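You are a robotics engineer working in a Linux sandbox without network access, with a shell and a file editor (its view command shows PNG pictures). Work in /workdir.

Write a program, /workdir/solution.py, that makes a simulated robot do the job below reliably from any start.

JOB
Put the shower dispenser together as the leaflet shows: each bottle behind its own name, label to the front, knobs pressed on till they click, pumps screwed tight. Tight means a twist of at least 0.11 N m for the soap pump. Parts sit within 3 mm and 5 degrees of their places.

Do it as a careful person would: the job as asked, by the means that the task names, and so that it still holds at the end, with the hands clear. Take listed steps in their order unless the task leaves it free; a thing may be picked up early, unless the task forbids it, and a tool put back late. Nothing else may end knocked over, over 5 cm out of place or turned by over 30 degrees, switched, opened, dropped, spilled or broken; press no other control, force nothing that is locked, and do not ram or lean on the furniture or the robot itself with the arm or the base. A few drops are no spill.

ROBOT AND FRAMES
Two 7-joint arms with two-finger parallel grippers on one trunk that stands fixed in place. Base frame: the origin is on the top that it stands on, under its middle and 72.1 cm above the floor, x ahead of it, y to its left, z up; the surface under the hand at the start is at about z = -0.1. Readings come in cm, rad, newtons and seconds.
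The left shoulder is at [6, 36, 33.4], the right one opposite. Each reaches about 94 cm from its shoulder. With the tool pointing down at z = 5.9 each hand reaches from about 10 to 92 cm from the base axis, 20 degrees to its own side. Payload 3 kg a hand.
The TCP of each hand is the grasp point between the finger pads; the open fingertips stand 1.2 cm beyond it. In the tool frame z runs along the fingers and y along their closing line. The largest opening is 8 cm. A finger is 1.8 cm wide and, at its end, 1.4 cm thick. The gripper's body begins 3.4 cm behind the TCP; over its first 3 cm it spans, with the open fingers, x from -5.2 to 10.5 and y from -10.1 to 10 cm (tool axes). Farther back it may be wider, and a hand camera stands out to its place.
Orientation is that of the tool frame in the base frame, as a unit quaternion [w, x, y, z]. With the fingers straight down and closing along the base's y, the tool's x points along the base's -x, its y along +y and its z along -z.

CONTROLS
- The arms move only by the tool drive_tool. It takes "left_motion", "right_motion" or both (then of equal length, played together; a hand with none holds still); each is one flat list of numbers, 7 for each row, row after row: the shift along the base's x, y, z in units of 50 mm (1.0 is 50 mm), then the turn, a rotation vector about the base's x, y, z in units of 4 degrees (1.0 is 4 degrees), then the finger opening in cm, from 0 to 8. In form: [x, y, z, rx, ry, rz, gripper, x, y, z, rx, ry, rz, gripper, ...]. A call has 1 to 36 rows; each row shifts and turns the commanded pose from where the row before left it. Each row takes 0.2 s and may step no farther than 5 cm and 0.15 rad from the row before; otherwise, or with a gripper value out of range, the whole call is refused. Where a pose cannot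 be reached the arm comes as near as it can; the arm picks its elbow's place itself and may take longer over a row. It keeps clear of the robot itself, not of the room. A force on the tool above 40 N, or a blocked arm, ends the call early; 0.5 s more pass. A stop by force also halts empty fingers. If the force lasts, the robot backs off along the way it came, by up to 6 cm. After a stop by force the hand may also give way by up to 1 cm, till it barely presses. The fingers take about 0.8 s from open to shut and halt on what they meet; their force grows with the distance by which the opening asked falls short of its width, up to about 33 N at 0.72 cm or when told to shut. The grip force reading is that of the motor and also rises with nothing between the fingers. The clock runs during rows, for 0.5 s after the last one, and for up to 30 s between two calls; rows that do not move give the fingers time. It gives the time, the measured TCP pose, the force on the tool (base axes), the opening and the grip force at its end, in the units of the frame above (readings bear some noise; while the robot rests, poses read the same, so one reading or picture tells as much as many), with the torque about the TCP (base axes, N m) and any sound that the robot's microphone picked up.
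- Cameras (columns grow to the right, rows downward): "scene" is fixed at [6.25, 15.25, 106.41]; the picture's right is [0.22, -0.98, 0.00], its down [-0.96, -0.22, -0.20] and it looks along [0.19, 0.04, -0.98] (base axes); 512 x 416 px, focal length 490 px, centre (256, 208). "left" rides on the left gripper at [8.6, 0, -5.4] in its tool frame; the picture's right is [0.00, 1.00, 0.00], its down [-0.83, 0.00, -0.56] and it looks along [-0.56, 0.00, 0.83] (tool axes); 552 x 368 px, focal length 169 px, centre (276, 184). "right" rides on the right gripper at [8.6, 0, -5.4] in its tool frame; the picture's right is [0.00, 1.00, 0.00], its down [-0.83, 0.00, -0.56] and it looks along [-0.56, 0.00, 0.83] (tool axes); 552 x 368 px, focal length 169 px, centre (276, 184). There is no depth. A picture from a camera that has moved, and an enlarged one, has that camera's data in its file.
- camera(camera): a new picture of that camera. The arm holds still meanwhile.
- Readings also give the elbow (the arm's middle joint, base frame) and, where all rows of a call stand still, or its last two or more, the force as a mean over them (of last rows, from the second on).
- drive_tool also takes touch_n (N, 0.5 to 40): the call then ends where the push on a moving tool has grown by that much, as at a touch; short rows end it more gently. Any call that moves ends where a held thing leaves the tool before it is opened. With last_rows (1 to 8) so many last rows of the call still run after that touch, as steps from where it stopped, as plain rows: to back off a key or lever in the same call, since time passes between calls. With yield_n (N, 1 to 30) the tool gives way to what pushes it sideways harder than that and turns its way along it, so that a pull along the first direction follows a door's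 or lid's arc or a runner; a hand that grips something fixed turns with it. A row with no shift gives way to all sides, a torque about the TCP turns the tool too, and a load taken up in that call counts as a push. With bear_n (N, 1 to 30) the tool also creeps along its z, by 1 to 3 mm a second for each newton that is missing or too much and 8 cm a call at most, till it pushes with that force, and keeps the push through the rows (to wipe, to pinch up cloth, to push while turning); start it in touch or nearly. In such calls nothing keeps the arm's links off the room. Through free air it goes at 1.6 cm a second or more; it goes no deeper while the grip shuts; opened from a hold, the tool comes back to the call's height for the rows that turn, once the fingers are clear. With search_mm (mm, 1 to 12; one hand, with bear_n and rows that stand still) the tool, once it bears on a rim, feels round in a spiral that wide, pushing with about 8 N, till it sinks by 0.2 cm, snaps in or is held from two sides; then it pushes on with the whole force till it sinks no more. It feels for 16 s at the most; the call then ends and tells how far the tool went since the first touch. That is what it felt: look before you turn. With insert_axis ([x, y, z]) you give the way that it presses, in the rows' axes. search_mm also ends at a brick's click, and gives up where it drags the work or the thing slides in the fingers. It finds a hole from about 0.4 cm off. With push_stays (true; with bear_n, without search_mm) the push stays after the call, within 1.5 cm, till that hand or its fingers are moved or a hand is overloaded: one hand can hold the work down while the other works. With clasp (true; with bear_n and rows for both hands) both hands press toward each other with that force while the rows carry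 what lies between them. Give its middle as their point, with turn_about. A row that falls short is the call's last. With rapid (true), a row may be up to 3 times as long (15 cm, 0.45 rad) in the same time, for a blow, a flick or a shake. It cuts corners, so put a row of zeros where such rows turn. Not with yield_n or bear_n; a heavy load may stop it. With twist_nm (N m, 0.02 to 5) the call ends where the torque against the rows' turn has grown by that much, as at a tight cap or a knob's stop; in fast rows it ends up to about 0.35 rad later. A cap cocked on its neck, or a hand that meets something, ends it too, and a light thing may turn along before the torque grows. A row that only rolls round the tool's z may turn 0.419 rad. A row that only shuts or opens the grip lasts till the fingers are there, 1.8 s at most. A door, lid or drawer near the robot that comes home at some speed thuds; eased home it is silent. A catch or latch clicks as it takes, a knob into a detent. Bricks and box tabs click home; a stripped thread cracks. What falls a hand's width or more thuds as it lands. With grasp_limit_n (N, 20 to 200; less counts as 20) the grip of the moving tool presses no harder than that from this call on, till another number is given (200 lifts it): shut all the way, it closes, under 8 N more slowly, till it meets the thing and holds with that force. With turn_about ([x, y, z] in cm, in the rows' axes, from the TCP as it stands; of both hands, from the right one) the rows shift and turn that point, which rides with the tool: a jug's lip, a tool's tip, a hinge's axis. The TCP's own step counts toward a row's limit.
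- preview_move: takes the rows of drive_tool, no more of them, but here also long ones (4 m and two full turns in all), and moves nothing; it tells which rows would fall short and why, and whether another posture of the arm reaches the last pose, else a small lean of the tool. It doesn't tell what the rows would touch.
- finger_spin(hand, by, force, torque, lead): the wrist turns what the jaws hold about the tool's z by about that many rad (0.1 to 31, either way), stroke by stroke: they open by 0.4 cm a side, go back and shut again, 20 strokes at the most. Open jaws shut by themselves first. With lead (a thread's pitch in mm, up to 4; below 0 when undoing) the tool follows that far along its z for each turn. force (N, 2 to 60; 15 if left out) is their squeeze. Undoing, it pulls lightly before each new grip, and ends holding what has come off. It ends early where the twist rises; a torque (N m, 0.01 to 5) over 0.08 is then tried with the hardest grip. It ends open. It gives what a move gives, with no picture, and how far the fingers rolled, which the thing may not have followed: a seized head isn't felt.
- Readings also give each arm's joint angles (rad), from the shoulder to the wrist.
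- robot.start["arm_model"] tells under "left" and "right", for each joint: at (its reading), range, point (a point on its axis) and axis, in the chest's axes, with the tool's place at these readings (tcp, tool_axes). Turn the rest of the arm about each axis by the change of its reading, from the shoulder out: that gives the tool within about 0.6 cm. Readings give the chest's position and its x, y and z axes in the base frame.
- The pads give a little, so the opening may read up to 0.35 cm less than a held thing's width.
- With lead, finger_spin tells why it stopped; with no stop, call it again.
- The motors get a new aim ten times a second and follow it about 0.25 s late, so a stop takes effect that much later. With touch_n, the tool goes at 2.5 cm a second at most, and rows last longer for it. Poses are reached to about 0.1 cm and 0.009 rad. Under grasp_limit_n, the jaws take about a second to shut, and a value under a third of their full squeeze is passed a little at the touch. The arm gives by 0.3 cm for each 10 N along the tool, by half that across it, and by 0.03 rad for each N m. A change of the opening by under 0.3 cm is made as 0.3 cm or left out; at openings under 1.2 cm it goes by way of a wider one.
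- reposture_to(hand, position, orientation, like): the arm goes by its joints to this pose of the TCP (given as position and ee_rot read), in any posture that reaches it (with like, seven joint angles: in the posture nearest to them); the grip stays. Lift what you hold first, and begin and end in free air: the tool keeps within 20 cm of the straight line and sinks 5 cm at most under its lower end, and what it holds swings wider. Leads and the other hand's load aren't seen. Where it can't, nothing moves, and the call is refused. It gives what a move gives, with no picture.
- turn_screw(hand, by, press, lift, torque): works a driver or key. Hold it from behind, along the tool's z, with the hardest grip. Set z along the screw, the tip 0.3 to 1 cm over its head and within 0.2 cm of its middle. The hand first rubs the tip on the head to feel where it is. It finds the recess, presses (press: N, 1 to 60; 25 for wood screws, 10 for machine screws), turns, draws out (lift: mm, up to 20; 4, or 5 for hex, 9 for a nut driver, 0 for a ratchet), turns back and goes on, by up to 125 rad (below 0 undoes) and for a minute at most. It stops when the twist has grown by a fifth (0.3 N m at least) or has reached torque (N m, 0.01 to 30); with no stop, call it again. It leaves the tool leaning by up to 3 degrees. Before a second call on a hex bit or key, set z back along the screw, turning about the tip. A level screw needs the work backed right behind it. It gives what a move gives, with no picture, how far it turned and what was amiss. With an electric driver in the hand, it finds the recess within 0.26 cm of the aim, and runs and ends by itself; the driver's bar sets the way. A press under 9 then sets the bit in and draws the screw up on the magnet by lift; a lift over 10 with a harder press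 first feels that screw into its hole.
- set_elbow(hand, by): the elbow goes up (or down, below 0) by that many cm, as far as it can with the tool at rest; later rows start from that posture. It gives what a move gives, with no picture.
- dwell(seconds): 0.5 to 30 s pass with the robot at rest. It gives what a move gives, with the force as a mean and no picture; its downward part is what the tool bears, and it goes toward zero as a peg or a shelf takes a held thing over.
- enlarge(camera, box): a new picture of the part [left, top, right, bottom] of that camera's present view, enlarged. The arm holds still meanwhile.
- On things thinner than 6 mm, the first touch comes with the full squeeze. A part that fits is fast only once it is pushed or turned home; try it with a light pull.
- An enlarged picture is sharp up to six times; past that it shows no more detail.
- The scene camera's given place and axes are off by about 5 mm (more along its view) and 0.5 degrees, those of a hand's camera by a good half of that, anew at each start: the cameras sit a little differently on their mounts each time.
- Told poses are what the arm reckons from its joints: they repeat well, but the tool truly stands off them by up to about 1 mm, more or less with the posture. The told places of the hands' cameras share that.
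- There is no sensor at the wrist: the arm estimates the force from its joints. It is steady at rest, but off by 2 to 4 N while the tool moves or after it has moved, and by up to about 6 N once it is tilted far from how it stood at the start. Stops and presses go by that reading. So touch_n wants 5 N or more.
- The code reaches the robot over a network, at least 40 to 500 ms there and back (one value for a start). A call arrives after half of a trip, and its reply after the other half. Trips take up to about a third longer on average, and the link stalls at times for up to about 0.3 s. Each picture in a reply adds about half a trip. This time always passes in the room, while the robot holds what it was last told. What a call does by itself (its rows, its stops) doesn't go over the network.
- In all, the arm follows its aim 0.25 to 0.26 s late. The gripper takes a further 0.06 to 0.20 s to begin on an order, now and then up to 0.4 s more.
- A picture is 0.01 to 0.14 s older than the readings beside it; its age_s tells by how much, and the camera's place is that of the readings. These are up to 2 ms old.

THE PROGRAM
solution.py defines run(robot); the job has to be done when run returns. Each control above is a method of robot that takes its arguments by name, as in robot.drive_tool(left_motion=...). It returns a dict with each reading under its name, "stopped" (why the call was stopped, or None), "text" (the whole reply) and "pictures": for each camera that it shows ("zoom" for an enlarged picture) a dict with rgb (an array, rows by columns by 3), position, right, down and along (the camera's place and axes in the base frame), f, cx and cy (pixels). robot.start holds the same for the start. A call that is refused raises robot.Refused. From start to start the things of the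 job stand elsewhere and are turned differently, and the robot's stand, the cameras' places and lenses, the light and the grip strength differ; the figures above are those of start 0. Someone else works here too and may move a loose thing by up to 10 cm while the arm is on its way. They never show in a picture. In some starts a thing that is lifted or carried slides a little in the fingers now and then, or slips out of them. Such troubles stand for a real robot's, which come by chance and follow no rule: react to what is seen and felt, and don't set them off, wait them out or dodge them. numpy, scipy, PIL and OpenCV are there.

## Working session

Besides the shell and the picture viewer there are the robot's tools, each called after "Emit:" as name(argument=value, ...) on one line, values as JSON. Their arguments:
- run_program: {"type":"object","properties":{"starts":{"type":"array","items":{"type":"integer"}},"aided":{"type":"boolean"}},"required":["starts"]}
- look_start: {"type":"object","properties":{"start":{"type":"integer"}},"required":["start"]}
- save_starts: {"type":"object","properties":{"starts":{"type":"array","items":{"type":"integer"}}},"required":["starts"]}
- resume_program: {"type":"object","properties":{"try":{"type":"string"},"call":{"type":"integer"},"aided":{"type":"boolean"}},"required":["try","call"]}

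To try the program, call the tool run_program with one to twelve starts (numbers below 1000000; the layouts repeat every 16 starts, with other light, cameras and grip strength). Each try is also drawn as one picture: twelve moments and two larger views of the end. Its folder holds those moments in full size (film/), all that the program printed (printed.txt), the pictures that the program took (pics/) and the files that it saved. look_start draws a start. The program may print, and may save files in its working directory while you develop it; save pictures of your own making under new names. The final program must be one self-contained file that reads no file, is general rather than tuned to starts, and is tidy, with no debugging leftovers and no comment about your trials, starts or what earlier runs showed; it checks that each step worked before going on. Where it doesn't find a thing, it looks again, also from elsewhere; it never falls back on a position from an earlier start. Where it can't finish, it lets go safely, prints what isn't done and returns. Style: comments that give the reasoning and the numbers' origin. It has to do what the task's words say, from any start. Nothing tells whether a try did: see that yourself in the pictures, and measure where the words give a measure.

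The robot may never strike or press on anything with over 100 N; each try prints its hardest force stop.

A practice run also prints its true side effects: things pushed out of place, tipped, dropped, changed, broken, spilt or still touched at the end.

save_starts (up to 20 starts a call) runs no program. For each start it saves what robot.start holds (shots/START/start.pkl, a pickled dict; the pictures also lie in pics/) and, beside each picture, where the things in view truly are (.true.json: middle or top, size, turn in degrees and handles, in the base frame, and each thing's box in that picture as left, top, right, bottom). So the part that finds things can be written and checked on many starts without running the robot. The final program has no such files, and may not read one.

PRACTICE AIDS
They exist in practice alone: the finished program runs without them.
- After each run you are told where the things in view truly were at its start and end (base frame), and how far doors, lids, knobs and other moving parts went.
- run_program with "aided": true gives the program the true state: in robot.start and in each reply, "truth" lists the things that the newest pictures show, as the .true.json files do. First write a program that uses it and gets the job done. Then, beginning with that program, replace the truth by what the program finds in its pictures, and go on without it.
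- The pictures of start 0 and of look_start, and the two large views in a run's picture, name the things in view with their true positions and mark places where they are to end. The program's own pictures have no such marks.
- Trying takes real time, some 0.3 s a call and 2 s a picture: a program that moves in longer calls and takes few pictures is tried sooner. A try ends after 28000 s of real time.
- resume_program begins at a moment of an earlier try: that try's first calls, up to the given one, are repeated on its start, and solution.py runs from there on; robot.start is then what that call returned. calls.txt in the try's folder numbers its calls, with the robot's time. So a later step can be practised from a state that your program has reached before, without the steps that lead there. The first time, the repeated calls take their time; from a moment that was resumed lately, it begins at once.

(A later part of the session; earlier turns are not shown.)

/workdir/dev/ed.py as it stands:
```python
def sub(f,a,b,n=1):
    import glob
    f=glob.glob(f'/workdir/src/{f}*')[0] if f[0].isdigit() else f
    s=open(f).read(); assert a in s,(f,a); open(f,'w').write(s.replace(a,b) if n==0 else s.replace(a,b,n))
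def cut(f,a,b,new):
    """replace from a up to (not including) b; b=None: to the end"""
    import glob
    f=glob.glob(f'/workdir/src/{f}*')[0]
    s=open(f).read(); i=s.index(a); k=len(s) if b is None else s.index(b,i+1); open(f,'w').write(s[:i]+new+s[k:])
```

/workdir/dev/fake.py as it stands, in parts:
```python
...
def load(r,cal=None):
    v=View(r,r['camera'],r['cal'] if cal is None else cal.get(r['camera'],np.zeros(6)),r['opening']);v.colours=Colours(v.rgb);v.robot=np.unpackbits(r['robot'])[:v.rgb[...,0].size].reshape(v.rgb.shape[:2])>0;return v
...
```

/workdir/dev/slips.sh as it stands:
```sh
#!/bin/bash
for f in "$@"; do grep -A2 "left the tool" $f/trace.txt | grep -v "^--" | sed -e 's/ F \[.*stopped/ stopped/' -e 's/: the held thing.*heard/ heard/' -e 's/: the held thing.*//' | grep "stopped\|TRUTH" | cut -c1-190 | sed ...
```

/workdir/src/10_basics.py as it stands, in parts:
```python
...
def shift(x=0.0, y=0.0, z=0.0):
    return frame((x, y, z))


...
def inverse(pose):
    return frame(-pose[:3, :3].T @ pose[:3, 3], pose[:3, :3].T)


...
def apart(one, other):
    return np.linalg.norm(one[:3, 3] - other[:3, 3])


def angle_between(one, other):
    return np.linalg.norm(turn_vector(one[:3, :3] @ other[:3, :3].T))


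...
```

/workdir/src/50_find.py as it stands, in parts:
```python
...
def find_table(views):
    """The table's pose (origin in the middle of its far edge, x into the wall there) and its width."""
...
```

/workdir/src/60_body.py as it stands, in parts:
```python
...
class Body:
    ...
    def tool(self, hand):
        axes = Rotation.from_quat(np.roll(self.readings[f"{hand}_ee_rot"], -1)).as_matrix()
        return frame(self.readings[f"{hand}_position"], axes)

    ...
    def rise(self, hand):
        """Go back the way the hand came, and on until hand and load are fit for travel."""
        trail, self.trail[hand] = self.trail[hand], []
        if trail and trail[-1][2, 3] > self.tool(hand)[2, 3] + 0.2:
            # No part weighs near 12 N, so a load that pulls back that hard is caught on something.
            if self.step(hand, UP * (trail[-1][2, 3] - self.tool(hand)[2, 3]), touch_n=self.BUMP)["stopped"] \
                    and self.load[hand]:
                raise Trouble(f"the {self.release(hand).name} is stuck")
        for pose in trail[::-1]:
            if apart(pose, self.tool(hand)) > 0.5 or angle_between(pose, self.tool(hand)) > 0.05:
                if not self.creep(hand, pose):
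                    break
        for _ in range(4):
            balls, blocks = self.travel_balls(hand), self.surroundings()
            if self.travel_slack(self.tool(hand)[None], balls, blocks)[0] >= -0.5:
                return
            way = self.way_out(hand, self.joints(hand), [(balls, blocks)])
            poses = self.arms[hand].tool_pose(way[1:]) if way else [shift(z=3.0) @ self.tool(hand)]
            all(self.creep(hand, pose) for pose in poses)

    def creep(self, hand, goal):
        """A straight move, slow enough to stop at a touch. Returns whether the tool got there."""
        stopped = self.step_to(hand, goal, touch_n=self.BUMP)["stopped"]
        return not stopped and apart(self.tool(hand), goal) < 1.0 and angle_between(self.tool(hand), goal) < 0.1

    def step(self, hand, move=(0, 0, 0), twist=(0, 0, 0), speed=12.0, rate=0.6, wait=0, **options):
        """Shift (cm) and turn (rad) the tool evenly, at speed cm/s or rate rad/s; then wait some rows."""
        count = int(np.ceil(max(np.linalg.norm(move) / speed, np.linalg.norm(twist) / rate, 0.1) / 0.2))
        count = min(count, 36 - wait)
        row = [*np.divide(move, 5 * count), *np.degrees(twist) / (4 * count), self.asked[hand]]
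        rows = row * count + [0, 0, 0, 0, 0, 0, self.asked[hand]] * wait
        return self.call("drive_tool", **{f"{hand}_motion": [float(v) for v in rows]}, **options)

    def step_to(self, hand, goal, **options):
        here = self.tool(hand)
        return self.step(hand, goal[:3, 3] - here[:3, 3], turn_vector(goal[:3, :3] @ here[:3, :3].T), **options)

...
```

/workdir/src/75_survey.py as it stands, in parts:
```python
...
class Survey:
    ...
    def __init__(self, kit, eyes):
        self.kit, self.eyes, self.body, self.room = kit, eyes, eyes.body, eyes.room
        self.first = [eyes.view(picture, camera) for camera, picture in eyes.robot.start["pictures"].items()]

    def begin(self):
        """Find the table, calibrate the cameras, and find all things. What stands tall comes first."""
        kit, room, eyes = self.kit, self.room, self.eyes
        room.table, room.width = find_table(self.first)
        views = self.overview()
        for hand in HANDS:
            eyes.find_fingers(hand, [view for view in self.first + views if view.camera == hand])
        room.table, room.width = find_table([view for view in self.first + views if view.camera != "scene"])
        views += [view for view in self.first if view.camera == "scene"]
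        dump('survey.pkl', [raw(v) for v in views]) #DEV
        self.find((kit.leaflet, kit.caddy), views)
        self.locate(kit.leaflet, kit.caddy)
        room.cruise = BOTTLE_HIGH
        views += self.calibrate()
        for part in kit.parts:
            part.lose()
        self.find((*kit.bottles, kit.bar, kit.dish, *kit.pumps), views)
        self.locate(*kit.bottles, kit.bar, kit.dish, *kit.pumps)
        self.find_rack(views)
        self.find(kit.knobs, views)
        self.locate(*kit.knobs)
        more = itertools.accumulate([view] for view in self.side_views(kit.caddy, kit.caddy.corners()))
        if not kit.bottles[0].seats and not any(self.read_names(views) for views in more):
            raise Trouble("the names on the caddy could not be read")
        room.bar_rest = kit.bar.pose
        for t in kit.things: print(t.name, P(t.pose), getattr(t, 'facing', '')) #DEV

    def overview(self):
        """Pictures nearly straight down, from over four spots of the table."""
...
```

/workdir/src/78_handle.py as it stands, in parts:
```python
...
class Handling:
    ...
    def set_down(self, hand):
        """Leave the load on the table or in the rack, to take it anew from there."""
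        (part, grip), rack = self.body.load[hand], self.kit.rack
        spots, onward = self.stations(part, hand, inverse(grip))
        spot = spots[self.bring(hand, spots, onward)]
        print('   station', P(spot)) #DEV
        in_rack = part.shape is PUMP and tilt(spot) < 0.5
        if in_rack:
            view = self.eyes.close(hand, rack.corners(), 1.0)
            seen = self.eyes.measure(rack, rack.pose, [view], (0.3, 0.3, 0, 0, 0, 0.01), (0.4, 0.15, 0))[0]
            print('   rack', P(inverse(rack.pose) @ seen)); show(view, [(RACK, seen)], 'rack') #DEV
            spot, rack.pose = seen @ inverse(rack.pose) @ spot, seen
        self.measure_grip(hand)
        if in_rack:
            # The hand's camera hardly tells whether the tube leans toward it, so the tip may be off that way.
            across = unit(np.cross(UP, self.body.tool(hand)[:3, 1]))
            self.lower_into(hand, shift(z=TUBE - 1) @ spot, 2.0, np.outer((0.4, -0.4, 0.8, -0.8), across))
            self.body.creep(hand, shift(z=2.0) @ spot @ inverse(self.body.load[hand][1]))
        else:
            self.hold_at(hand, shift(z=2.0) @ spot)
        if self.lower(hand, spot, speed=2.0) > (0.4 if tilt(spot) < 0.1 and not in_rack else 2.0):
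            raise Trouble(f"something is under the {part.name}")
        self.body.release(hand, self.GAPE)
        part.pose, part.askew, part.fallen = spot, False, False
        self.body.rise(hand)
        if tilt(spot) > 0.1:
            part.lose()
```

Emit:
run_program(starts=[18,20,21,22,23,24,25,26,28,29,31,41], aided=true)

```text
start 18: the program ran to its end; ended at 0 s after 0 calls; force stops 0; side effects: none; picture: runs/033_start18/film.png
truly, at the start (base frame, cm): dispenser caddy middle [40.7, -19.9, 5.2], turned -82.0 degrees; drip dish middle [29.3, -40.5, -0.1], turned -75.0 degrees; shampoo bottle middle [23.4, 5.8, 5.1], turned -66.0 degrees; conditioner bottle middle [26.1, 17.1, 5.1], turned -66.0 degrees; body wash bottle middle [15.9, -12.8, 5.1], turned -105.0 degrees; locking bar middle [39.6, 8.2, 0.5], turned -84.0 degrees; lock knob middle [38.3, -38.4, 0.2], turned -95.0 degrees; lock knob middle [39.3, -51.8, 0.2], turned -117.0 degrees; soap pump middle [44.9, -41.6, 6.4], turned -84.0 degrees; soap pump middle [45.7, -48.5, 6.4], turned -84.0 degrees; soap pump middle [46.4, -55.5, 6.4], turned -84.0 degrees; leaflet middle [59.2, -25.0, 12.4], turned -84.0 degrees
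truly, at the end (base frame, cm): dispenser caddy middle [40.7, -19.9, 5.2], turned -82.0 degrees; drip dish middle [29.3, -40.5, -0.1], turned -75.0 degrees; shampoo bottle middle [23.4, 5.8, 5.1], turned -66.0 degrees; conditioner bottle middle [26.1, 17.1, 5.1], turned -66.0 degrees; body wash bottle middle [15.9, -12.8, 5.1], turned -105.0 degrees; locking bar middle [39.6, 8.2, 0.5], turned -84.0 degrees; lock knob middle [38.3, -38.4, 0.2], turned -95.0 degrees; lock knob middle [39.3, -51.8, 0.2], turned -117.0 degrees; soap pump middle [44.9, -41.6, 6.4], turned -84.0 degrees; soap pump middle [45.7, -48.5, 6.4], turned -84.0 degrees; soap pump middle [46.4, -55.5, 6.4], turned -84.0 degrees; leaflet middle [59.2, -25.0, 12.4], turned -84.0 degrees
Stopped: 'NoneType' object is not subscriptable.
Stopped: 'NoneType' object is not subscriptable.
Not done: drip dish, shampoo bottle, conditioner bottle, body wash bottle, locking bar, first knob, second knob, first pump, secon

start 20: the program ran to its end; ended at 330 s after 192 calls; force stops 0; side effects: none; picture: runs/033_start20/film.png
truly, at the start (base frame, cm): dispenser caddy middle [39.7, -20.9, 5.9], turned -63.0 degrees; drip dish middle [21.3, -45.5, 0.7], turned -73.0 degrees; shampoo bottle middle [31.1, 10.2, 5.9], turned -77.0 degrees; conditioner bottle middle [19.7, 11.1, 5.9], turned -118.0 degrees; body wash bottle middle [22.7, -3.3, 5.9], turned -79.0 degrees; locking bar middle [44.3, 10.0, 1.2], turned -96.0 degrees; lock knob middle [23.1, -30.2, 0.9], turned -125.0 degrees; lock knob middle [29.9, -47.1, 0.9], turned -107.0 degrees; soap pump middle [39.5, -40.5, 7.2], turned -95.0 degrees; soap pump middle [38.8, -47.5, 7.2], turned -95.0 degrees; soap pump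 middle [38.2, -54.5, 7.2], turned -95.0 degrees; leaflet middle [63.5, -32.3, 13.2], turned -95.0 degrees
truly, at the end (base frame, cm): dispenser caddy middle [39.7, -20.9, 5.9], turned -63.0 degrees; drip dish middle [37.2, -22.2, 1.5], turned 117.0 degrees; shampoo bottle middle [38.7, -13.8, 6.7], turned -63.0 degrees; conditioner bottle middle [13.6, 1.5, 2.5], turned 49.0 degrees; body wash bottle middle [22.7, -3.3, 5.9], turned -79.0 degrees; locking bar middle [44.3, 10.0, 1.2], turned -96.0 degrees; lock knob middle [23.1, -30.2, 0.9], turned -125.0 degrees; lock knob middle [29.9, -47.1, 0.9], turned -107.0 degrees; soap pump middle [39.5, -40.5, 7.2], turned -95.0 degrees; soap pump middle [38.8, -47.5, 7.2], turned -95.0 degrees; soap pump middle [38.2, -54.5, 7.2], turned -95.0 degrees
shampoo bottle: the shampoo bottle slipped out of the fingers
conditioner bottle: the conditioner bottle slipped out of the fingers
conditioner bottle: the conditioner bottle is out of reach
conditioner bottle: the conditioner bottle is out of reach
conditioner bottle: the conditioner bottle is out of reach
conditioner bottle: the conditioner bottle is out of reach
conditioner bottle: the conditioner bottle is out of reach
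conditioner bottle: the conditioner bottle is out of reach
conditioner bottle: the conditioner bottle is out of reach
conditioner bottle: the conditioner bottle is out of reach
conditioner bottle: the conditioner bottle is out of reach
conditioner bottle: the conditioner bottle is out of reach
conditioner bottle: the conditioner bottle is out of reach
Not done: conditioner bottle, body wash bottle, locking bar, first knob, second knob, first pump, second pump, third pump

start 21: the program ran to its end; ended at 1143 s after 615 calls; force stops 0; side effects: none; picture: runs/033_start21/film.png
truly, at the start (base frame, cm): dispenser caddy middle [29.7, -21.5, 5.9], turned -74.0 degrees; drip dish middle [20.1, -53.7, 0.6], turned -96.0 degrees; shampoo bottle middle [14.5, -3.4, 5.8], turned -66.0 degrees; conditioner bottle middle [20.9, 10.4, 5.8], turned -86.0 degrees; body wash bottle middle [15.5, -12.6, 5.8], turned -84.0 degrees; locking bar middle [37.3, 5.4, 1.2], turned -93.0 degrees; lock knob middle [31.0, -39.0, 0.9], turned -97.0 degrees; soap pump middle [34.7, -44.5, 7.1], turned -93.0 degrees; soap pump middle [34.3, -51.5, 7.1], turned -93.0 degrees; soap pump middle [34.0, -58.5, 7.1], turned -93.0 degrees; leaflet middle [52.8, -14.6, 13.1], turned -92.0 degrees
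truly, at the end (base frame, cm): dispenser caddy middle [29.7, -21.5, 5.9], turned -74.0 degrees; drip dish middle [26.9, -22.2, 1.4], turned 106.0 degrees; shampoo bottle middle [30.0, -14.3, 6.6], turned -75.0 degrees; conditioner bottle middle [31.9, -20.9, 6.6], turned -75.0 degrees; body wash bottle middle [33.8, -27.4, 6.6], turned -75.0 degrees; locking bar middle [31.9, -20.9, 10.1], turned -74.0 degrees; lock knob middle [34.9, -31.2, 11.5], turned -144.0 degrees; lock knob middle [28.8, -10.5, 11.5], turned 19.0 degrees; soap pump middle [29.0, -14.6, 8.6], turned -76.0 degrees; soap pump middle [30.9, -21.1, 8.6], turned -75.0 degrees; soap pump middle [32.8, -27.6, 8.6], turned -76.0 degrees; leaflet middle [52.8, -14.6, 13.1], turned -92.0 degrees
The dispenser is put together.

start 22: the program ran to its end; ended at 1541 s after 730 calls; force stops 0; side effects: none; picture: runs/033_start22/film.png
truly, at the start (base frame, cm): dispenser caddy middle [36.9, -14.2, 5.5], turned -105.0 degrees; drip dish middle [24.1, -42.4, 0.3], turned -68.0 degrees; shampoo bottle middle [17.1, 12.4, 5.5], turned -72.0 degrees; conditioner bottle middle [31.4, 14.9, 5.5], turned -136.0 degrees; body wash bottle middle [19.5, 1.8, 5.5], turned -119.0 degrees; locking bar middle [39.6, 14.7, 0.8], turned -90.0 degrees; lock knob middle [34.0, -33.8, 0.5], turned -70.0 degrees; lock knob middle [33.2, -40.7, 0.5], turned -122.0 degrees; soap pump middle [39.9, -35.3, 6.8], turned -90.0 degrees; soap pump middle [39.9, -42.3, 6.8], turned -90.0 degrees; soap pump middle [40.0, -49.3, 6.8], turned -90.0 degrees; leaflet middle [60.9, -15.6, 12.8], turned -81.0 degrees
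truly, at the end (base frame, cm): dispenser caddy middle [36.9, -14.3, 5.5], turned -105.0 degrees; drip dish middle [34.2, -13.6, 1.1], turned 75.0 degrees; shampoo bottle middle [40.8, -8.2, 6.3], turned -106.0 degrees; conditioner bottle middle [39.1, -14.8, 6.3], turned -106.0 degrees; body wash bottle middle [37.3, -21.4, 6.3], turned -106.0 degrees; locking bar middle [39.0, -14.9, 9.7], turned -105.0 degrees; lock knob middle [36.3, -25.3, 11.2], turned -143.0 degrees; lock knob middle [41.8, -4.4, 11.2], turned -162.0 degrees; soap pump middle [36.4, -21.1, 8.3], turned -106.0 degrees; soap pump middle [38.1, -14.5, 8.3], turned -106.0 degrees; soap pump middle [39.8, -8.0, 8.3], turned -106.0 degrees; leaflet middle [60.9, -15.6, 12.8], turned -81.0 degrees
drip dish: the drip dish is not where it was
shampoo bottle: the shampoo bottle slipped out of the fingers
The dispenser is put together.

start 23: the program ran to its end; ended at 0 s after 0 calls; force stops 0; side effects: none; picture: runs/033_start23/film.png
truly, at the start (base frame, cm): dispenser caddy middle [33.5, -24.8, 5.3], turned -98.0 degrees; drip dish middle [17.9, -46.3, 0.1], turned -94.0 degrees; shampoo bottle middle [18.1, 6.4, 5.3], turned -72.0 degrees; conditioner bottle middle [14.1, 15.3, 5.3], turned -76.0 degrees; body wash bottle middle [13.9, -10.7, 5.3], turned -60.0 degrees; locking bar middle [36.3, 6.3, 0.6], turned -92.0 degrees; lock knob middle [28.1, -43.2, 0.3], turned -92.0 degrees; lock knob middle [24.5, -52.4, 0.3], turned -115.0 degrees; soap pump middle [34.6, -43.7, 6.6], turned -92.0 degrees; soap pump middle [34.4, -50.7, 6.6], turned -92.0 degrees; soap pump middle [34.2, -57.7, 6.6], turned -92.0 degrees; leaflet middle [58.3, -19.9, 12.6],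 turned -97.0 degrees
truly, at the end (base frame, cm): dispenser caddy middle [33.5, -24.8, 5.3], turned -98.0 degrees; drip dish middle [17.9, -46.3, 0.1], turned -94.0 degrees; shampoo bottle middle [18.1, 6.4, 5.3], turned -72.0 degrees; conditioner bottle middle [14.1, 15.3, 5.3], turned -76.0 degrees; body wash bottle middle [13.9, -10.7, 5.3], turned -60.0 degrees; locking bar middle [36.3, 6.3, 0.6], turned -92.0 degrees; lock knob middle [28.1, -43.2, 0.3], turned -92.0 degrees; lock knob middle [24.5, -52.4, 0.3], turned -115.0 degrees; soap pump middle [34.6, -43.7, 6.6], turned -92.0 degrees; soap pump middle [34.4, -50.7, 6.6], turned -92.0 degrees; soap pump middle [34.2, -57.7, 6.6], turned -92.0 degrees; leaflet middle [58.3, -19.9, 12.6], turned -97.0 degrees
Stopped: 'NoneType' object is not subscriptable.
Stopped: 'NoneType' object is not subscriptable.
Not done: drip dish, shampoo bottle, conditioner bottle, body wash bottle, locking bar, first knob, second knob, first pump, secon

start 24: the program ran to its end; ended at 0 s after 0 calls; force stops 0; side effects: none; picture: runs/033_start24/film.png
truly, at the start (base frame, cm): dispenser caddy middle [40.2, -17.0, 6.0], turned -62.0 degrees; drip dish middle [25.0, -39.6, 0.7], turned -99.0 degrees; shampoo bottle middle [14.1, 10.0, 5.9], turned -45.0 degrees; conditioner bottle middle [28.1, 12.0, 5.9], turned -112.0 degrees; body wash bottle middle [20.8, -5.3, 5.9], turned -48.0 degrees; locking bar middle [37.4, 12.0, 1.3], turned -86.0 degrees; lock knob middle [33.9, -34.9, 1.0], turned -89.0 degrees; lock knob middle [32.4, -46.9, 1.0], turned -60.0 degrees; soap pump middle [40.9, -37.9, 7.2], turned -86.0 degrees; soap pump middle [41.4, -44.9, 7.2], turned -86.0 degrees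; soap pump middle [41.8, -51.9, 7.2], turned -86.0 degrees; leaflet middle [61.7, -17.3, 13.3], turned -86.0 degrees
truly, at the end (base frame, cm): dispenser caddy middle [40.2, -17.0, 6.0], turned -62.0 degrees; drip dish middle [25.0, -39.6, 0.7], turned -99.0 degrees; shampoo bottle middle [14.1, 10.0, 5.9], turned -45.0 degrees; conditioner bottle middle [28.1, 12.0, 5.9], turned -112.0 degrees; body wash bottle middle [20.8, -5.3, 5.9], turned -48.0 degrees; locking bar middle [37.4, 12.0, 1.3], turned -86.0 degrees; lock knob middle [33.9, -34.9, 1.0], turned -89.0 degrees; lock knob middle [32.4, -46.9, 1.0], turned -60.0 degrees; soap pump middle [40.9, -37.9, 7.2], turned -86.0 degrees; soap pump middle [41.4, -44.9, 7.2], turned -86.0 degrees; soap pump middle [41.8, -51.9, 7.2], turned -86.0 degrees; leaflet middle [61.7, -17.3, 13.3], turned -86.0 degrees
Stopped: 'NoneType' object is not subscriptable.
Stopped: 'NoneType' object is not subscriptable.
Not done: drip dish, shampoo bottle, conditioner bottle, body wash bottle, locking bar, first knob, second knob, first pump, secon

start 25: the program ran to its end; ended at 969 s after 405 calls; force stops 0; side effects: none; picture: runs/033_start25/film.png
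truly, at the start (base frame, cm): dispenser caddy middle [26.9, -14.1, 5.5], turned -53.0 degrees; drip dish middle [33.3, -41.6, 0.3], turned -73.0 degrees; shampoo bottle middle [6.1, 9.6, 5.5], turned -8.0 degrees; conditioner bottle middle [-3.8, 19.7, 5.5], turned -77.0 degrees; body wash bottle middle [5.6, -10.1, 5.5], turned -34.0 degrees; locking bar middle [12.8, 15.5, 0.8], turned -42.0 degrees; lock knob middle [42.9, -26.8, 0.5], turned -42.0 degrees; lock knob middle [43.8, -34.7, 0.5], turned -44.0 degrees; soap pump middle [46.3, -21.3, 6.8], turned -47.0 degrees; soap pump middle [51.0, -26.5, 6.8], turned -47.0 degrees; soap pump middle [55.8, -31.6, 6.8], turned -47.0 degrees; leaflet middle [44.0, 5.2, 12.8], turned -50.0 degrees
truly, at the end (base frame, cm): dispenser caddy middle [26.9, -14.1, 5.5], turned -53.0 degrees; drip dish middle [24.8, -16.0, 1.3], turned -53.0 degrees; shampoo bottle middle [24.6, -7.3, 6.3], turned -52.0 degrees; conditioner bottle middle [-27.1, 15.1, 5.5], turned -173.0 degrees; body wash bottle middle [5.6, -10.1, 5.5], turned -34.0 degrees; locking bar middle [12.8, 15.5, 0.8], turned -42.0 degrees; lock knob middle [42.9, -26.8, 0.5], turned -42.0 degrees; lock knob middle [43.8, -34.7, 0.5], turned -44.0 degrees; soap pump middle [46.3, -21.3, 6.8], turned -47.0 degrees; soap pump middle [51.0, -26.5, 6.8], turned -47.0 degrees; soap pump middle [55.8, -31.6, 6.8], turned -47.0 degrees; leaflet middle [44.0, 5.2, 12.8], turned -50.0 degrees
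shampoo bottle: the shampoo bottle slipped out of the fingers
conditioner bottle: the conditioner bottle slipped out of the fingers
conditioner bottle: the conditioner bottle is out of reach
conditioner bottle: the conditioner bottle is out of reach
conditioner bottle: the conditioner bottle is out of reach
conditioner bottle: the conditioner bottle is out of reach
conditioner bottle: the conditioner bottle is out of reach
Not done: conditioner bottle, body wash bottle, locking bar, first knob, second knob, first pump, second pump, third pump

start 26: the program ran to its end; ended at 1000 s after 553 calls; force stops 0; side effects: none; picture: runs/033_start26/film.png
truly, at the start (base frame, cm): dispenser caddy middle [39.2, -21.3, 5.6], turned -67.0 degrees; drip dish middle [17.7, -44.0, 0.4], turned -101.0 degrees; shampoo bottle middle [19.3, 9.8, 5.6], turned -54.0 degrees; conditioner bottle middle [34.0, 10.7, 5.6], turned -116.0 degrees; body wash bottle middle [22.4, -10.3, 5.6], turned -109.0 degrees; locking bar middle [42.4, 10.1, 0.9], turned -95.0 degrees; lock knob middle [32.0, -37.0, 0.6], turned -69.0 degrees; lock knob middle [28.5, -45.1, 0.6], turned -115.0 degrees; soap pump middle [37.3, -40.4, 6.9], turned -96.0 degrees; soap pump middle [36.6, -47.3, 6.9], turned -96.0 degrees; soap pump middle [35.9, -54.3, 6.9], turned -96.0 degrees; leaflet middle [61.9, -19.2, 12.9], turned -96.0 degrees
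truly, at the end (base frame, cm): dispenser caddy middle [39.2, -21.3, 5.6], turned -67.0 degrees; drip dish middle [36.6, -22.6, 1.4], turned 113.0 degrees; shampoo bottle middle [38.5, -14.2, 6.4], turned -68.0 degrees; conditioner bottle middle [41.3, -20.4, 6.4], turned -68.0 degrees; body wash bottle middle [44.0, -26.6, 6.4], turned -68.0 degrees; locking bar middle [41.2, -20.5, 9.8], turned -67.0 degrees; lock knob middle [45.6, -30.3, 11.3], turned -105.0 degrees; lock knob middle [37.0, -10.5, 11.3], turned 20.0 degrees; soap pump middle [37.6, -14.6, 8.4], turned -67.0 degrees; soap pump middle [40.3, -20.8, 8.4], turned -69.0 degrees; soap pump middle [43.0, -27.0, 8.4], turned -69.0 degrees; leaflet middle [61.9, -19.2, 12.9], turned -96.0 degrees
third pump: the third pump has slid in the fingers, so its way is planned anew
The dispenser is put together.

start 28: the program ran to its end; ended at 0 s after 0 calls; force stops 0; side effects: none; picture: runs/033_start28/film.png
truly, at the start (base frame, cm): dispenser caddy middle [38.9, -13.1, 5.5], turned -110.0 degrees; drip dish middle [19.8, -33.3, 0.2], turned -58.0 degrees; shampoo bottle middle [18.7, 4.0, 5.4], turned -109.0 degrees; conditioner bottle middle [35.6, 21.9, 5.4], turned -112.0 degrees; body wash bottle middle [29.0, 9.6, 5.4], turned -81.0 degrees; locking bar middle [43.1, 14.1, 0.8], turned -87.0 degrees; lock knob middle [29.3, -32.0, 0.5], turned -92.0 degrees; lock knob middle [23.5, -45.7, 0.5], turned -107.0 degrees; soap pump middle [42.8, -36.4, 6.7], turned -90.0 degrees; soap pump middle [42.8, -43.4, 6.7], turned -90.0 degrees; soap pump middle [42.9, -50.4, 6.7], turned -90.0 degrees; leaflet middle [66.3, -13.4, 12.7], turned -87.0 degrees
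truly, at the end (base frame, cm): dispenser caddy middle [38.9, -13.1, 5.5], turned -110.0 degrees; drip dish middle [19.8, -33.3, 0.2], turned -58.0 degrees; shampoo bottle middle [18.7, 4.0, 5.4], turned -109.0 degrees; conditioner bottle middle [35.6, 21.9, 5.4], turned -112.0 degrees; body wash bottle middle [29.0, 9.6, 5.4], turned -81.0 degrees; locking bar middle [43.1, 14.1, 0.8], turned -87.0 degrees; lock knob middle [29.3, -32.0, 0.5], turned -92.0 degrees; lock knob middle [23.5, -45.7, 0.5], turned -107.0 degrees; soap pump middle [42.8, -36.4, 6.7], turned -90.0 degrees; soap pump middle [42.8, -43.4, 6.7], turned -90.0 degrees; soap pump middle [42.9, -50.4, 6.7], turned -90.0 degrees; leaflet middle [66.3, -13.4, 12.7], turned -87.0 degrees
Stopped: 'NoneType' object is not subscriptable.
Stopped: 'NoneType' object is not subscriptable.
Not done: drip dish, shampoo bottle, conditioner bottle, body wash bottle, locking bar, first knob, second knob, first pump, secon

start 29: the program ran to its end; ended at 0 s after 0 calls; force stops 0; side effects: none; picture: runs/033_start29/film.png
truly, at the start (base frame, cm): dispenser caddy middle [32.2, -19.0, 5.8], turned -80.0 degrees; drip dish middle [21.5, -50.3, 0.5], turned -104.0 degrees; shampoo bottle middle [27.9, 7.9, 5.7], turned -99.0 degrees; conditioner bottle middle [15.4, 7.2, 5.7], turned -127.0 degrees; body wash bottle middle [17.2, -11.4, 5.7], turned -60.0 degrees; locking bar middle [37.3, 8.7, 1.1], turned -92.0 degrees; lock knob middle [32.3, -35.0, 0.8], turned -100.0 degrees; lock knob middle [28.6, -39.1, 0.8], turned -105.0 degrees; soap pump middle [40.5, -41.4, 7.0], turned -87.0 degrees; soap pump middle [40.9, -48.4, 7.0], turned -87.0 degrees; soap pump middle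 [41.3, -55.4, 7.0], turned -87.0 degrees; leaflet middle [62.1, -29.9, 13.0], turned -81.0 degrees
truly, at the end (base frame, cm): dispenser caddy middle [32.2, -19.0, 5.8], turned -80.0 degrees; drip dish middle [21.5, -50.3, 0.5], turned -104.0 degrees; shampoo bottle middle [27.9, 7.9, 5.7], turned -99.0 degrees; conditioner bottle middle [15.4, 7.2, 5.7], turned -127.0 degrees; body wash bottle middle [17.2, -11.4, 5.7], turned -60.0 degrees; locking bar middle [37.3, 8.7, 1.1], turned -92.0 degrees; lock knob middle [32.3, -35.0, 0.8], turned -100.0 degrees; lock knob middle [28.6, -39.1, 0.8], turned -105.0 degrees; soap pump middle [40.5, -41.4, 7.0], turned -87.0 degrees; soap pump middle [40.9, -48.4, 7.0], turned -87.0 degrees; soap pump middle [41.3, -55.4, 7.0], turned -87.0 degrees; leaflet middle [62.1, -29.9, 13.0], turned -81.0 degrees
Stopped: 'NoneType' object is not subscriptable.
Stopped: 'NoneType' object is not subscriptable.
Not done: drip dish, shampoo bottle, conditioner bottle, body wash bottle, locking bar, first knob, second knob, first pump, secon

start 31: the program ran to its end; ended at 0 s after 0 calls; force stops 0; side effects: none; picture: runs/033_start31/film.png
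truly, at the start (base frame, cm): dispenser caddy middle [42.8, -18.6, 5.0], turned -58.0 degrees; drip dish middle [23.1, -40.3, -0.2], turned -88.0 degrees; shampoo bottle middle [13.4, -1.0, 5.0], turned -42.0 degrees; conditioner bottle middle [21.4, 11.2, 5.0], turned -82.0 degrees; body wash bottle middle [17.6, -14.1, 5.0], turned -54.0 degrees; locking bar middle [39.0, 8.3, 0.3], turned -84.0 degrees; lock knob middle [35.7, -43.6, 0.0], turned -74.0 degrees; lock knob middle [39.5, -53.0, 0.0], turned -96.0 degrees; soap pump middle [44.4, -41.4, 6.3], turned -84.0 degrees; soap pump middle [45.2, -48.4, 6.3], turned -84.0 degrees; soap pump middle [45.9, -55.4, 6.3], turned -84.0 degrees; leaflet middle [66.3, -21.1, 12.3], turned -83.0 degrees
truly, at the end (base frame, cm): dispenser caddy middle [42.8, -18.6, 5.0], turned -58.0 degrees; drip dish middle [23.1, -40.3, -0.2], turned -88.0 degrees; shampoo bottle middle [13.4, -1.0, 5.0], turned -42.0 degrees; conditioner bottle middle [21.4, 11.2, 5.0], turned -82.0 degrees; body wash bottle middle [17.6, -14.1, 5.0], turned -54.0 degrees; locking bar middle [39.0, 8.3, 0.3], turned -84.0 degrees; lock knob middle [35.7, -43.6, 0.0], turned -74.0 degrees; lock knob middle [39.5, -53.0, 0.0], turned -96.0 degrees; soap pump middle [44.4, -41.4, 6.3], turned -84.0 degrees; soap pump middle [45.2, -48.4, 6.3], turned -84.0 degrees; soap pump middle [45.9, -55.4, 6.3], turned -84.0 degrees; leaflet middle [66.3, -21.1, 12.3], turned -83.0 degrees
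Stopped: 'NoneType' object is not subscriptable.
Stopped: 'NoneType' object is not subscriptable.
Not done: drip dish, shampoo bottle, conditioner bottle, body wash bottle, locking bar, first knob, second knob, first pump, secon

start 41: the program ran to its end; ended at 0 s after 0 calls; force stops 0; side effects: none; picture: runs/033_start41/film.png
truly, at the start (base frame, cm): dispenser caddy middle [26.9, -14.1, 5.9], turned -53.0 degrees; drip dish middle [33.3, -41.6, 0.7], turned -73.0 degrees; shampoo bottle middle [6.1, 9.6, 5.9], turned -8.0 degrees; conditioner bottle middle [-3.8, 19.7, 5.9], turned -77.0 degrees; body wash bottle middle [5.6, -10.1, 5.9], turned -34.0 degrees; locking bar middle [12.8, 15.5, 1.2], turned -42.0 degrees; lock knob middle [42.9, -26.8, 0.9], turned -42.0 degrees; lock knob middle [43.8, -34.7, 0.9], turned -44.0 degrees; soap pump middle [46.3, -21.3, 7.2], turned -47.0 degrees; soap pump middle [51.0, -26.5, 7.2], turned -47.0 degrees; soap pump middle [55.8, -31.6, 7.2], turned -47.0 degrees; leaflet middle [44.0, 5.2, 13.2], turned -50.0 degrees
truly, at the end (base frame, cm): dispenser caddy middle [26.9, -14.1, 5.9], turned -53.0 degrees; drip dish middle [33.3, -41.6, 0.7], turned -73.0 degrees; shampoo bottle middle [6.1, 9.6, 5.9], turned -8.0 degrees; conditioner bottle middle [-3.8, 19.7, 5.9], turned -77.0 degrees; body wash bottle middle [5.6, -10.1, 5.9], turned -34.0 degrees; locking bar middle [12.8, 15.5, 1.2], turned -42.0 degrees; lock knob middle [42.9, -26.8, 0.9], turned -42.0 degrees; lock knob middle [43.8, -34.7, 0.9], turned -44.0 degrees; soap pump middle [46.3, -21.3, 7.2], turned -47.0 degrees; soap pump middle [51.0, -26.5, 7.2], turned -47.0 degrees; soap pump middle [55.8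, -31.6, 7.2], turned -47.0 degrees; leaflet middle [44.0, 5.2, 13.2], turned -50.0 degrees
Stopped: 'NoneType' object is not subscriptable.
Stopped: 'NoneType' object is not subscriptable.
Not done: drip dish, shampoo bottle, conditioner bottle, body wash bottle, locking bar, first knob, second knob, first pump, secon
```

```bash
cd /workdir/dev && python - <<'EOF'
from ed import *
sub('75','''eyes.robot.start["pictures"].items()]
''','''eyes.robot.start["pictures"].items()]
        self.room.table, self.room.width = find_table(self.first)
''')
sub('75','''        room.table, room.width = find_table(self.first)
        views = self.overview()''','''        views = self.overview()''')
sub('60','''                if not self.creep(hand, pose):
                    break''','''                if not self.gets_to(hand, pose):
                    break''')
sub('60','all(self.creep(hand, pose) for pose in poses)','all(self.gets_to(hand, pose, touch_n=self.BUMP) for pose in poses)')
cut('60','    def creep(','    def step(self','''    def gets_to(self, hand, goal, **options):
        """A straight move that may fail."""
        stopped = self.step_to(hand, goal, **options)["stopped"]
        return not stopped and apart(self.tool(hand), goal) < 1.0 and angle_between(self.tool(hand), goal) < 0.1

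''')
sub('78','self.body.creep(hand, shift(z=2.0) @ spot @ inverse(self.body.load[hand][1]))','self.body.gets_to(hand, shift(z=2.0) @ spot @ inverse(self.body.load[hand][1]), touch_n=self.TOUCH)')
EOF
cd ..; for s in 20 25; do grep -v "trial\|^checkpoint\|legs" runs/033_start$s/log.txt | sed -n '/take conditioner/,$p' | cut -c1-170 | uniq -c | head -40; dev/slips.sh runs/033_start$s; done; dev/slips.sh runs/033_start22
```

```text
      1 take conditioner bottle right 0.19 [0.00 0.00 10.70 yaw -90.0 tilt 180.0] [ 1.31  0.24 -0.02  2.43  0.01  0.46  1.77]
      1 find conditioner bottle 0.74 [19.56 11.17 0.05 yaw -117.7 tilt 0.0]
      1    label conditioner bottle [0. 0. 0. 0.] [1851.    0.    0.    0.] [ 1.   -0.11 -0.27  0.  ]
      1    width 2.22
      1 conditioner bottle: the conditioner bottle slipped out of the fingers
      1 TROUBLE at call 172
      1 seek conditioner bottle 0.72 [17.51 6.00 2.67 yaw -130.2 tilt 90.0]
      1 examined conditioner bottle 0.79 [17.46 6.08 2.70 yaw 9.9 tilt 90.1]
      1    label conditioner bottle [0. 0. 0. 1.] [   0.    0.    0. 7174.] [ 0. -0. -0. -1.]
      1 conditioner bottle: the conditioner bottle is out of reach
      1 TROUBLE at call 191
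      1 conditioner bottle: the conditioner bottle is out of reach
      1 TROUBLE at call 191
      1 conditioner bottle: the conditioner bottle is out of reach
      1 TROUBLE at call 191
      1 conditioner bottle: the conditioner bottle is out of reach
      1 TROUBLE at call 191
      1 conditioner bottle: the conditioner bottle is out of reach
      1 TROUBLE at call 191
      1 conditioner bottle: the conditioner bottle is out of reach
      1 TROUBLE at call 191
      1 conditioner bottle: the conditioner bottle is out of reach
      1 TROUBLE at call 191
      1 conditioner bottle: the conditioner bottle is out of reach
      1 TROUBLE at call 191
      1 conditioner bottle: the conditioner bottle is out of reach
      1 TROUBLE at call 191
      1 conditioner bottle: the conditioner bottle is out of reach
      1 TROUBLE at call 191
      1 conditioner bottle: the conditioner bottle is out of reach
      1 TROUBLE at call 191
      1 Not done: conditioner bottle, body wash bottle, locking bar, first knob, second knob, first pump, second pump, third pump
      1 cpu 41.509920159
033_start20 100 180.7 drive_tool {'right_motion': ([0.01, -0.06, 14.15, -0.13, 0.1, -0.23], 6, 0.0), 'touch_n': 12.0} -> [30.96, 10.33, 18.22] stopped in row 2 (right hand)
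033_start20 172 307.0 drive_tool {'right_motion': ([0.08, 0.03, 18.22, 0.17, 0.2, -0.22], 8, 0.0), 'touch_n': 12.0} -> [19.54, 11.15, 23.86] stopped in row 5 (right hand)
033_start20    TRUTH conditioner bottle [14.3, 1.5, 3.0] -36.0 90
      1 take conditioner bottle right 3.33 [0.00 0.00 10.70 yaw -60.0 tilt 180.0] [-0.2  -1.14  1.84  2.06  1.29  1.15  0.23]
      1    POSTURE [ 0.5  -1.11  1.04  1.56  0.63  1.43  0.51] [ 0.8  -0.61  1.24  1.59 -0.01  1.28  0.89]
      1 find conditioner bottle 0.6 [-3.75 19.63 -0.40 yaw -76.3 tilt 0.0]
      1    label conditioner bottle [0. 0. 0. 0.] [1336.    0.    0.    0.] [ 1.   -1.   -0.05  0.  ]
      1    width 2.38
      1 conditioner bottle: the conditioner bottle slipped out of the fingers
      1 TROUBLE at call 196
      1 seek conditioner bottle 0.7 [-5.41 20.03 2.19 yaw -169.8 tilt 90.0]
      1 examined conditioner bottle 0.65 [-5.45 20.13 2.20 yaw -80.1 tilt 90.2]
      1    label conditioner bottle [0.   1.   0.95 0.77] [   0.  560. 3168.  730.] [ 0.   -1.   -0.89 -0.53]
      1 take conditioner bottle right 1.68 [0.00 0.00 10.70 yaw 90.0 tilt 134.2] [ 2.53  0.86 -0.44  1.79 -0.46  0.95 -0.79]
      1    confirm [-5.45 20.11 2.24 yaw -80.1 tilt 90.1] 0.84
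      1    width 2.22
      1    grip [-0.03  0.03  0.03] [-0.37  0.37  0.01] 0.83
      6    no way no clear way for the right arm
      1    station [-27.07 15.10 -0.41 yaw 157.5 tilt 0.0]
      1    grip [-0.04 -0.    0.09] [ 0.15  0.3  -0.11] 0.82
      1    lowered [-0.00 0.01 0.02 yaw 0.1 tilt 0.2] [ 1.5 -3.   1. ] True
      1 take conditioner bottle left 0.37 [0.00 0.00 10.70 yaw 90.0 tilt 180.0] [ 2.4   0.05  0.17  2.75 -0.03  0.34 -2.51]
      1    no way no clear way for the left arm
      1 take conditioner bottle left 0.37 [0.00 0.00 10.70 yaw 150.0 tilt 180.0] [ 2.33  0.05  0.24  2.75 -0.04  0.34 -1.45]
      1    no way no clear way for the left arm
      1 take conditioner bottle left 0.38 [0.00 0.00 10.70 yaw -150.0 tilt 180.0] [ 2.26  0.05  0.31  2.75 -0.05  0.34 -0.4 ]
      1    no way no clear way for the left arm
      1 take conditioner bottle left 0.38 [0.00 0.00 10.70 yaw 180.0 tilt 180.0] [ 2.58  0.05  0.    2.75 -0.    0.34 -0.96]
      1    no way no clear way for the left arm
      1 take conditioner bottle left 0.38 [0.00 0.00 10.70 yaw 120.0 tilt 180.0] [ 2.58  0.05 -0.    2.75 -0.    0.34 -2.  ]
      1    no way no clear way for the left arm
      1 take conditioner bottle left 0.43 [0.00 0.00 10.70 yaw 60.0 tilt 180.0] [ 2.58  0.05  0.    2.75 -0.    0.34 -3.05]
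      1    no way no clear way for the left arm
      1 take conditioner bottle left 0.44 [0.00 0.00 10.70 yaw -120.0 tilt 180.0] [ 2.58  0.05  0.    2.75 -0.    0.34  0.09]
      1    no way no clear way for the left arm
      1 take conditioner bottle left 0.48 [0.00 0.00 10.70 yaw -90.0 tilt 180.0] [ 2.55  0.05  0.03  2.75 -0.    0.34  0.62]
      1    no way no clear way for the left arm
      1 conditioner bottle: the conditioner bottle is out of reach
      1 TROUBLE at call 259
      1 take conditioner bottle left 0.61 [0.00 0.00 10.70 yaw -30.0 tilt 180.0] [ 2.58  0.05  0.    2.75 -0.    0.34  1.66]
      1    no way no clear way for the left arm
      1 take conditioner bottle left 0.37 [0.00 0.00 10.70 yaw 120.0 tilt 180.0] [ 2.38  0.05  0.19  2.75 -0.03  0.34 -1.98]
      1    no way no clear way for the left arm
033_start25 120 246.9 drive_tool {'right_motion': ([0.05, 0.02, -1.15, 0.09, -0.07, 0.17], 4, 0.0)} -> [47.16, -52.62, 12.93] stopped in row 4 (right hand)
033_start25 196 405.5 drive_tool {'right_motion': ([0.0, 0.0, 3.06, 0.0, 0.0, 0.0], 2, 0.0), 'touch_n': 12.0} -> [-3.7, 19.67, 13.4] stopped in row 2 (right hand)
033_start25    TRUTH conditioner bottle [-11.3, 19.0, 2.1] -80.0 90
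033_start22 142 302.1 drive_tool {'right_motion': ([3.84, -2.76, 15.89, 5.37, 2.7, -9.92], 7, 0.0), 'touch_n': 12.0} -> [19.41, 10.74, 23.09] stopped in row 5 (right hand)
033_start22    TRUTH shampoo bottle [17.9, 22.5, 2.2] -17.0 92
```

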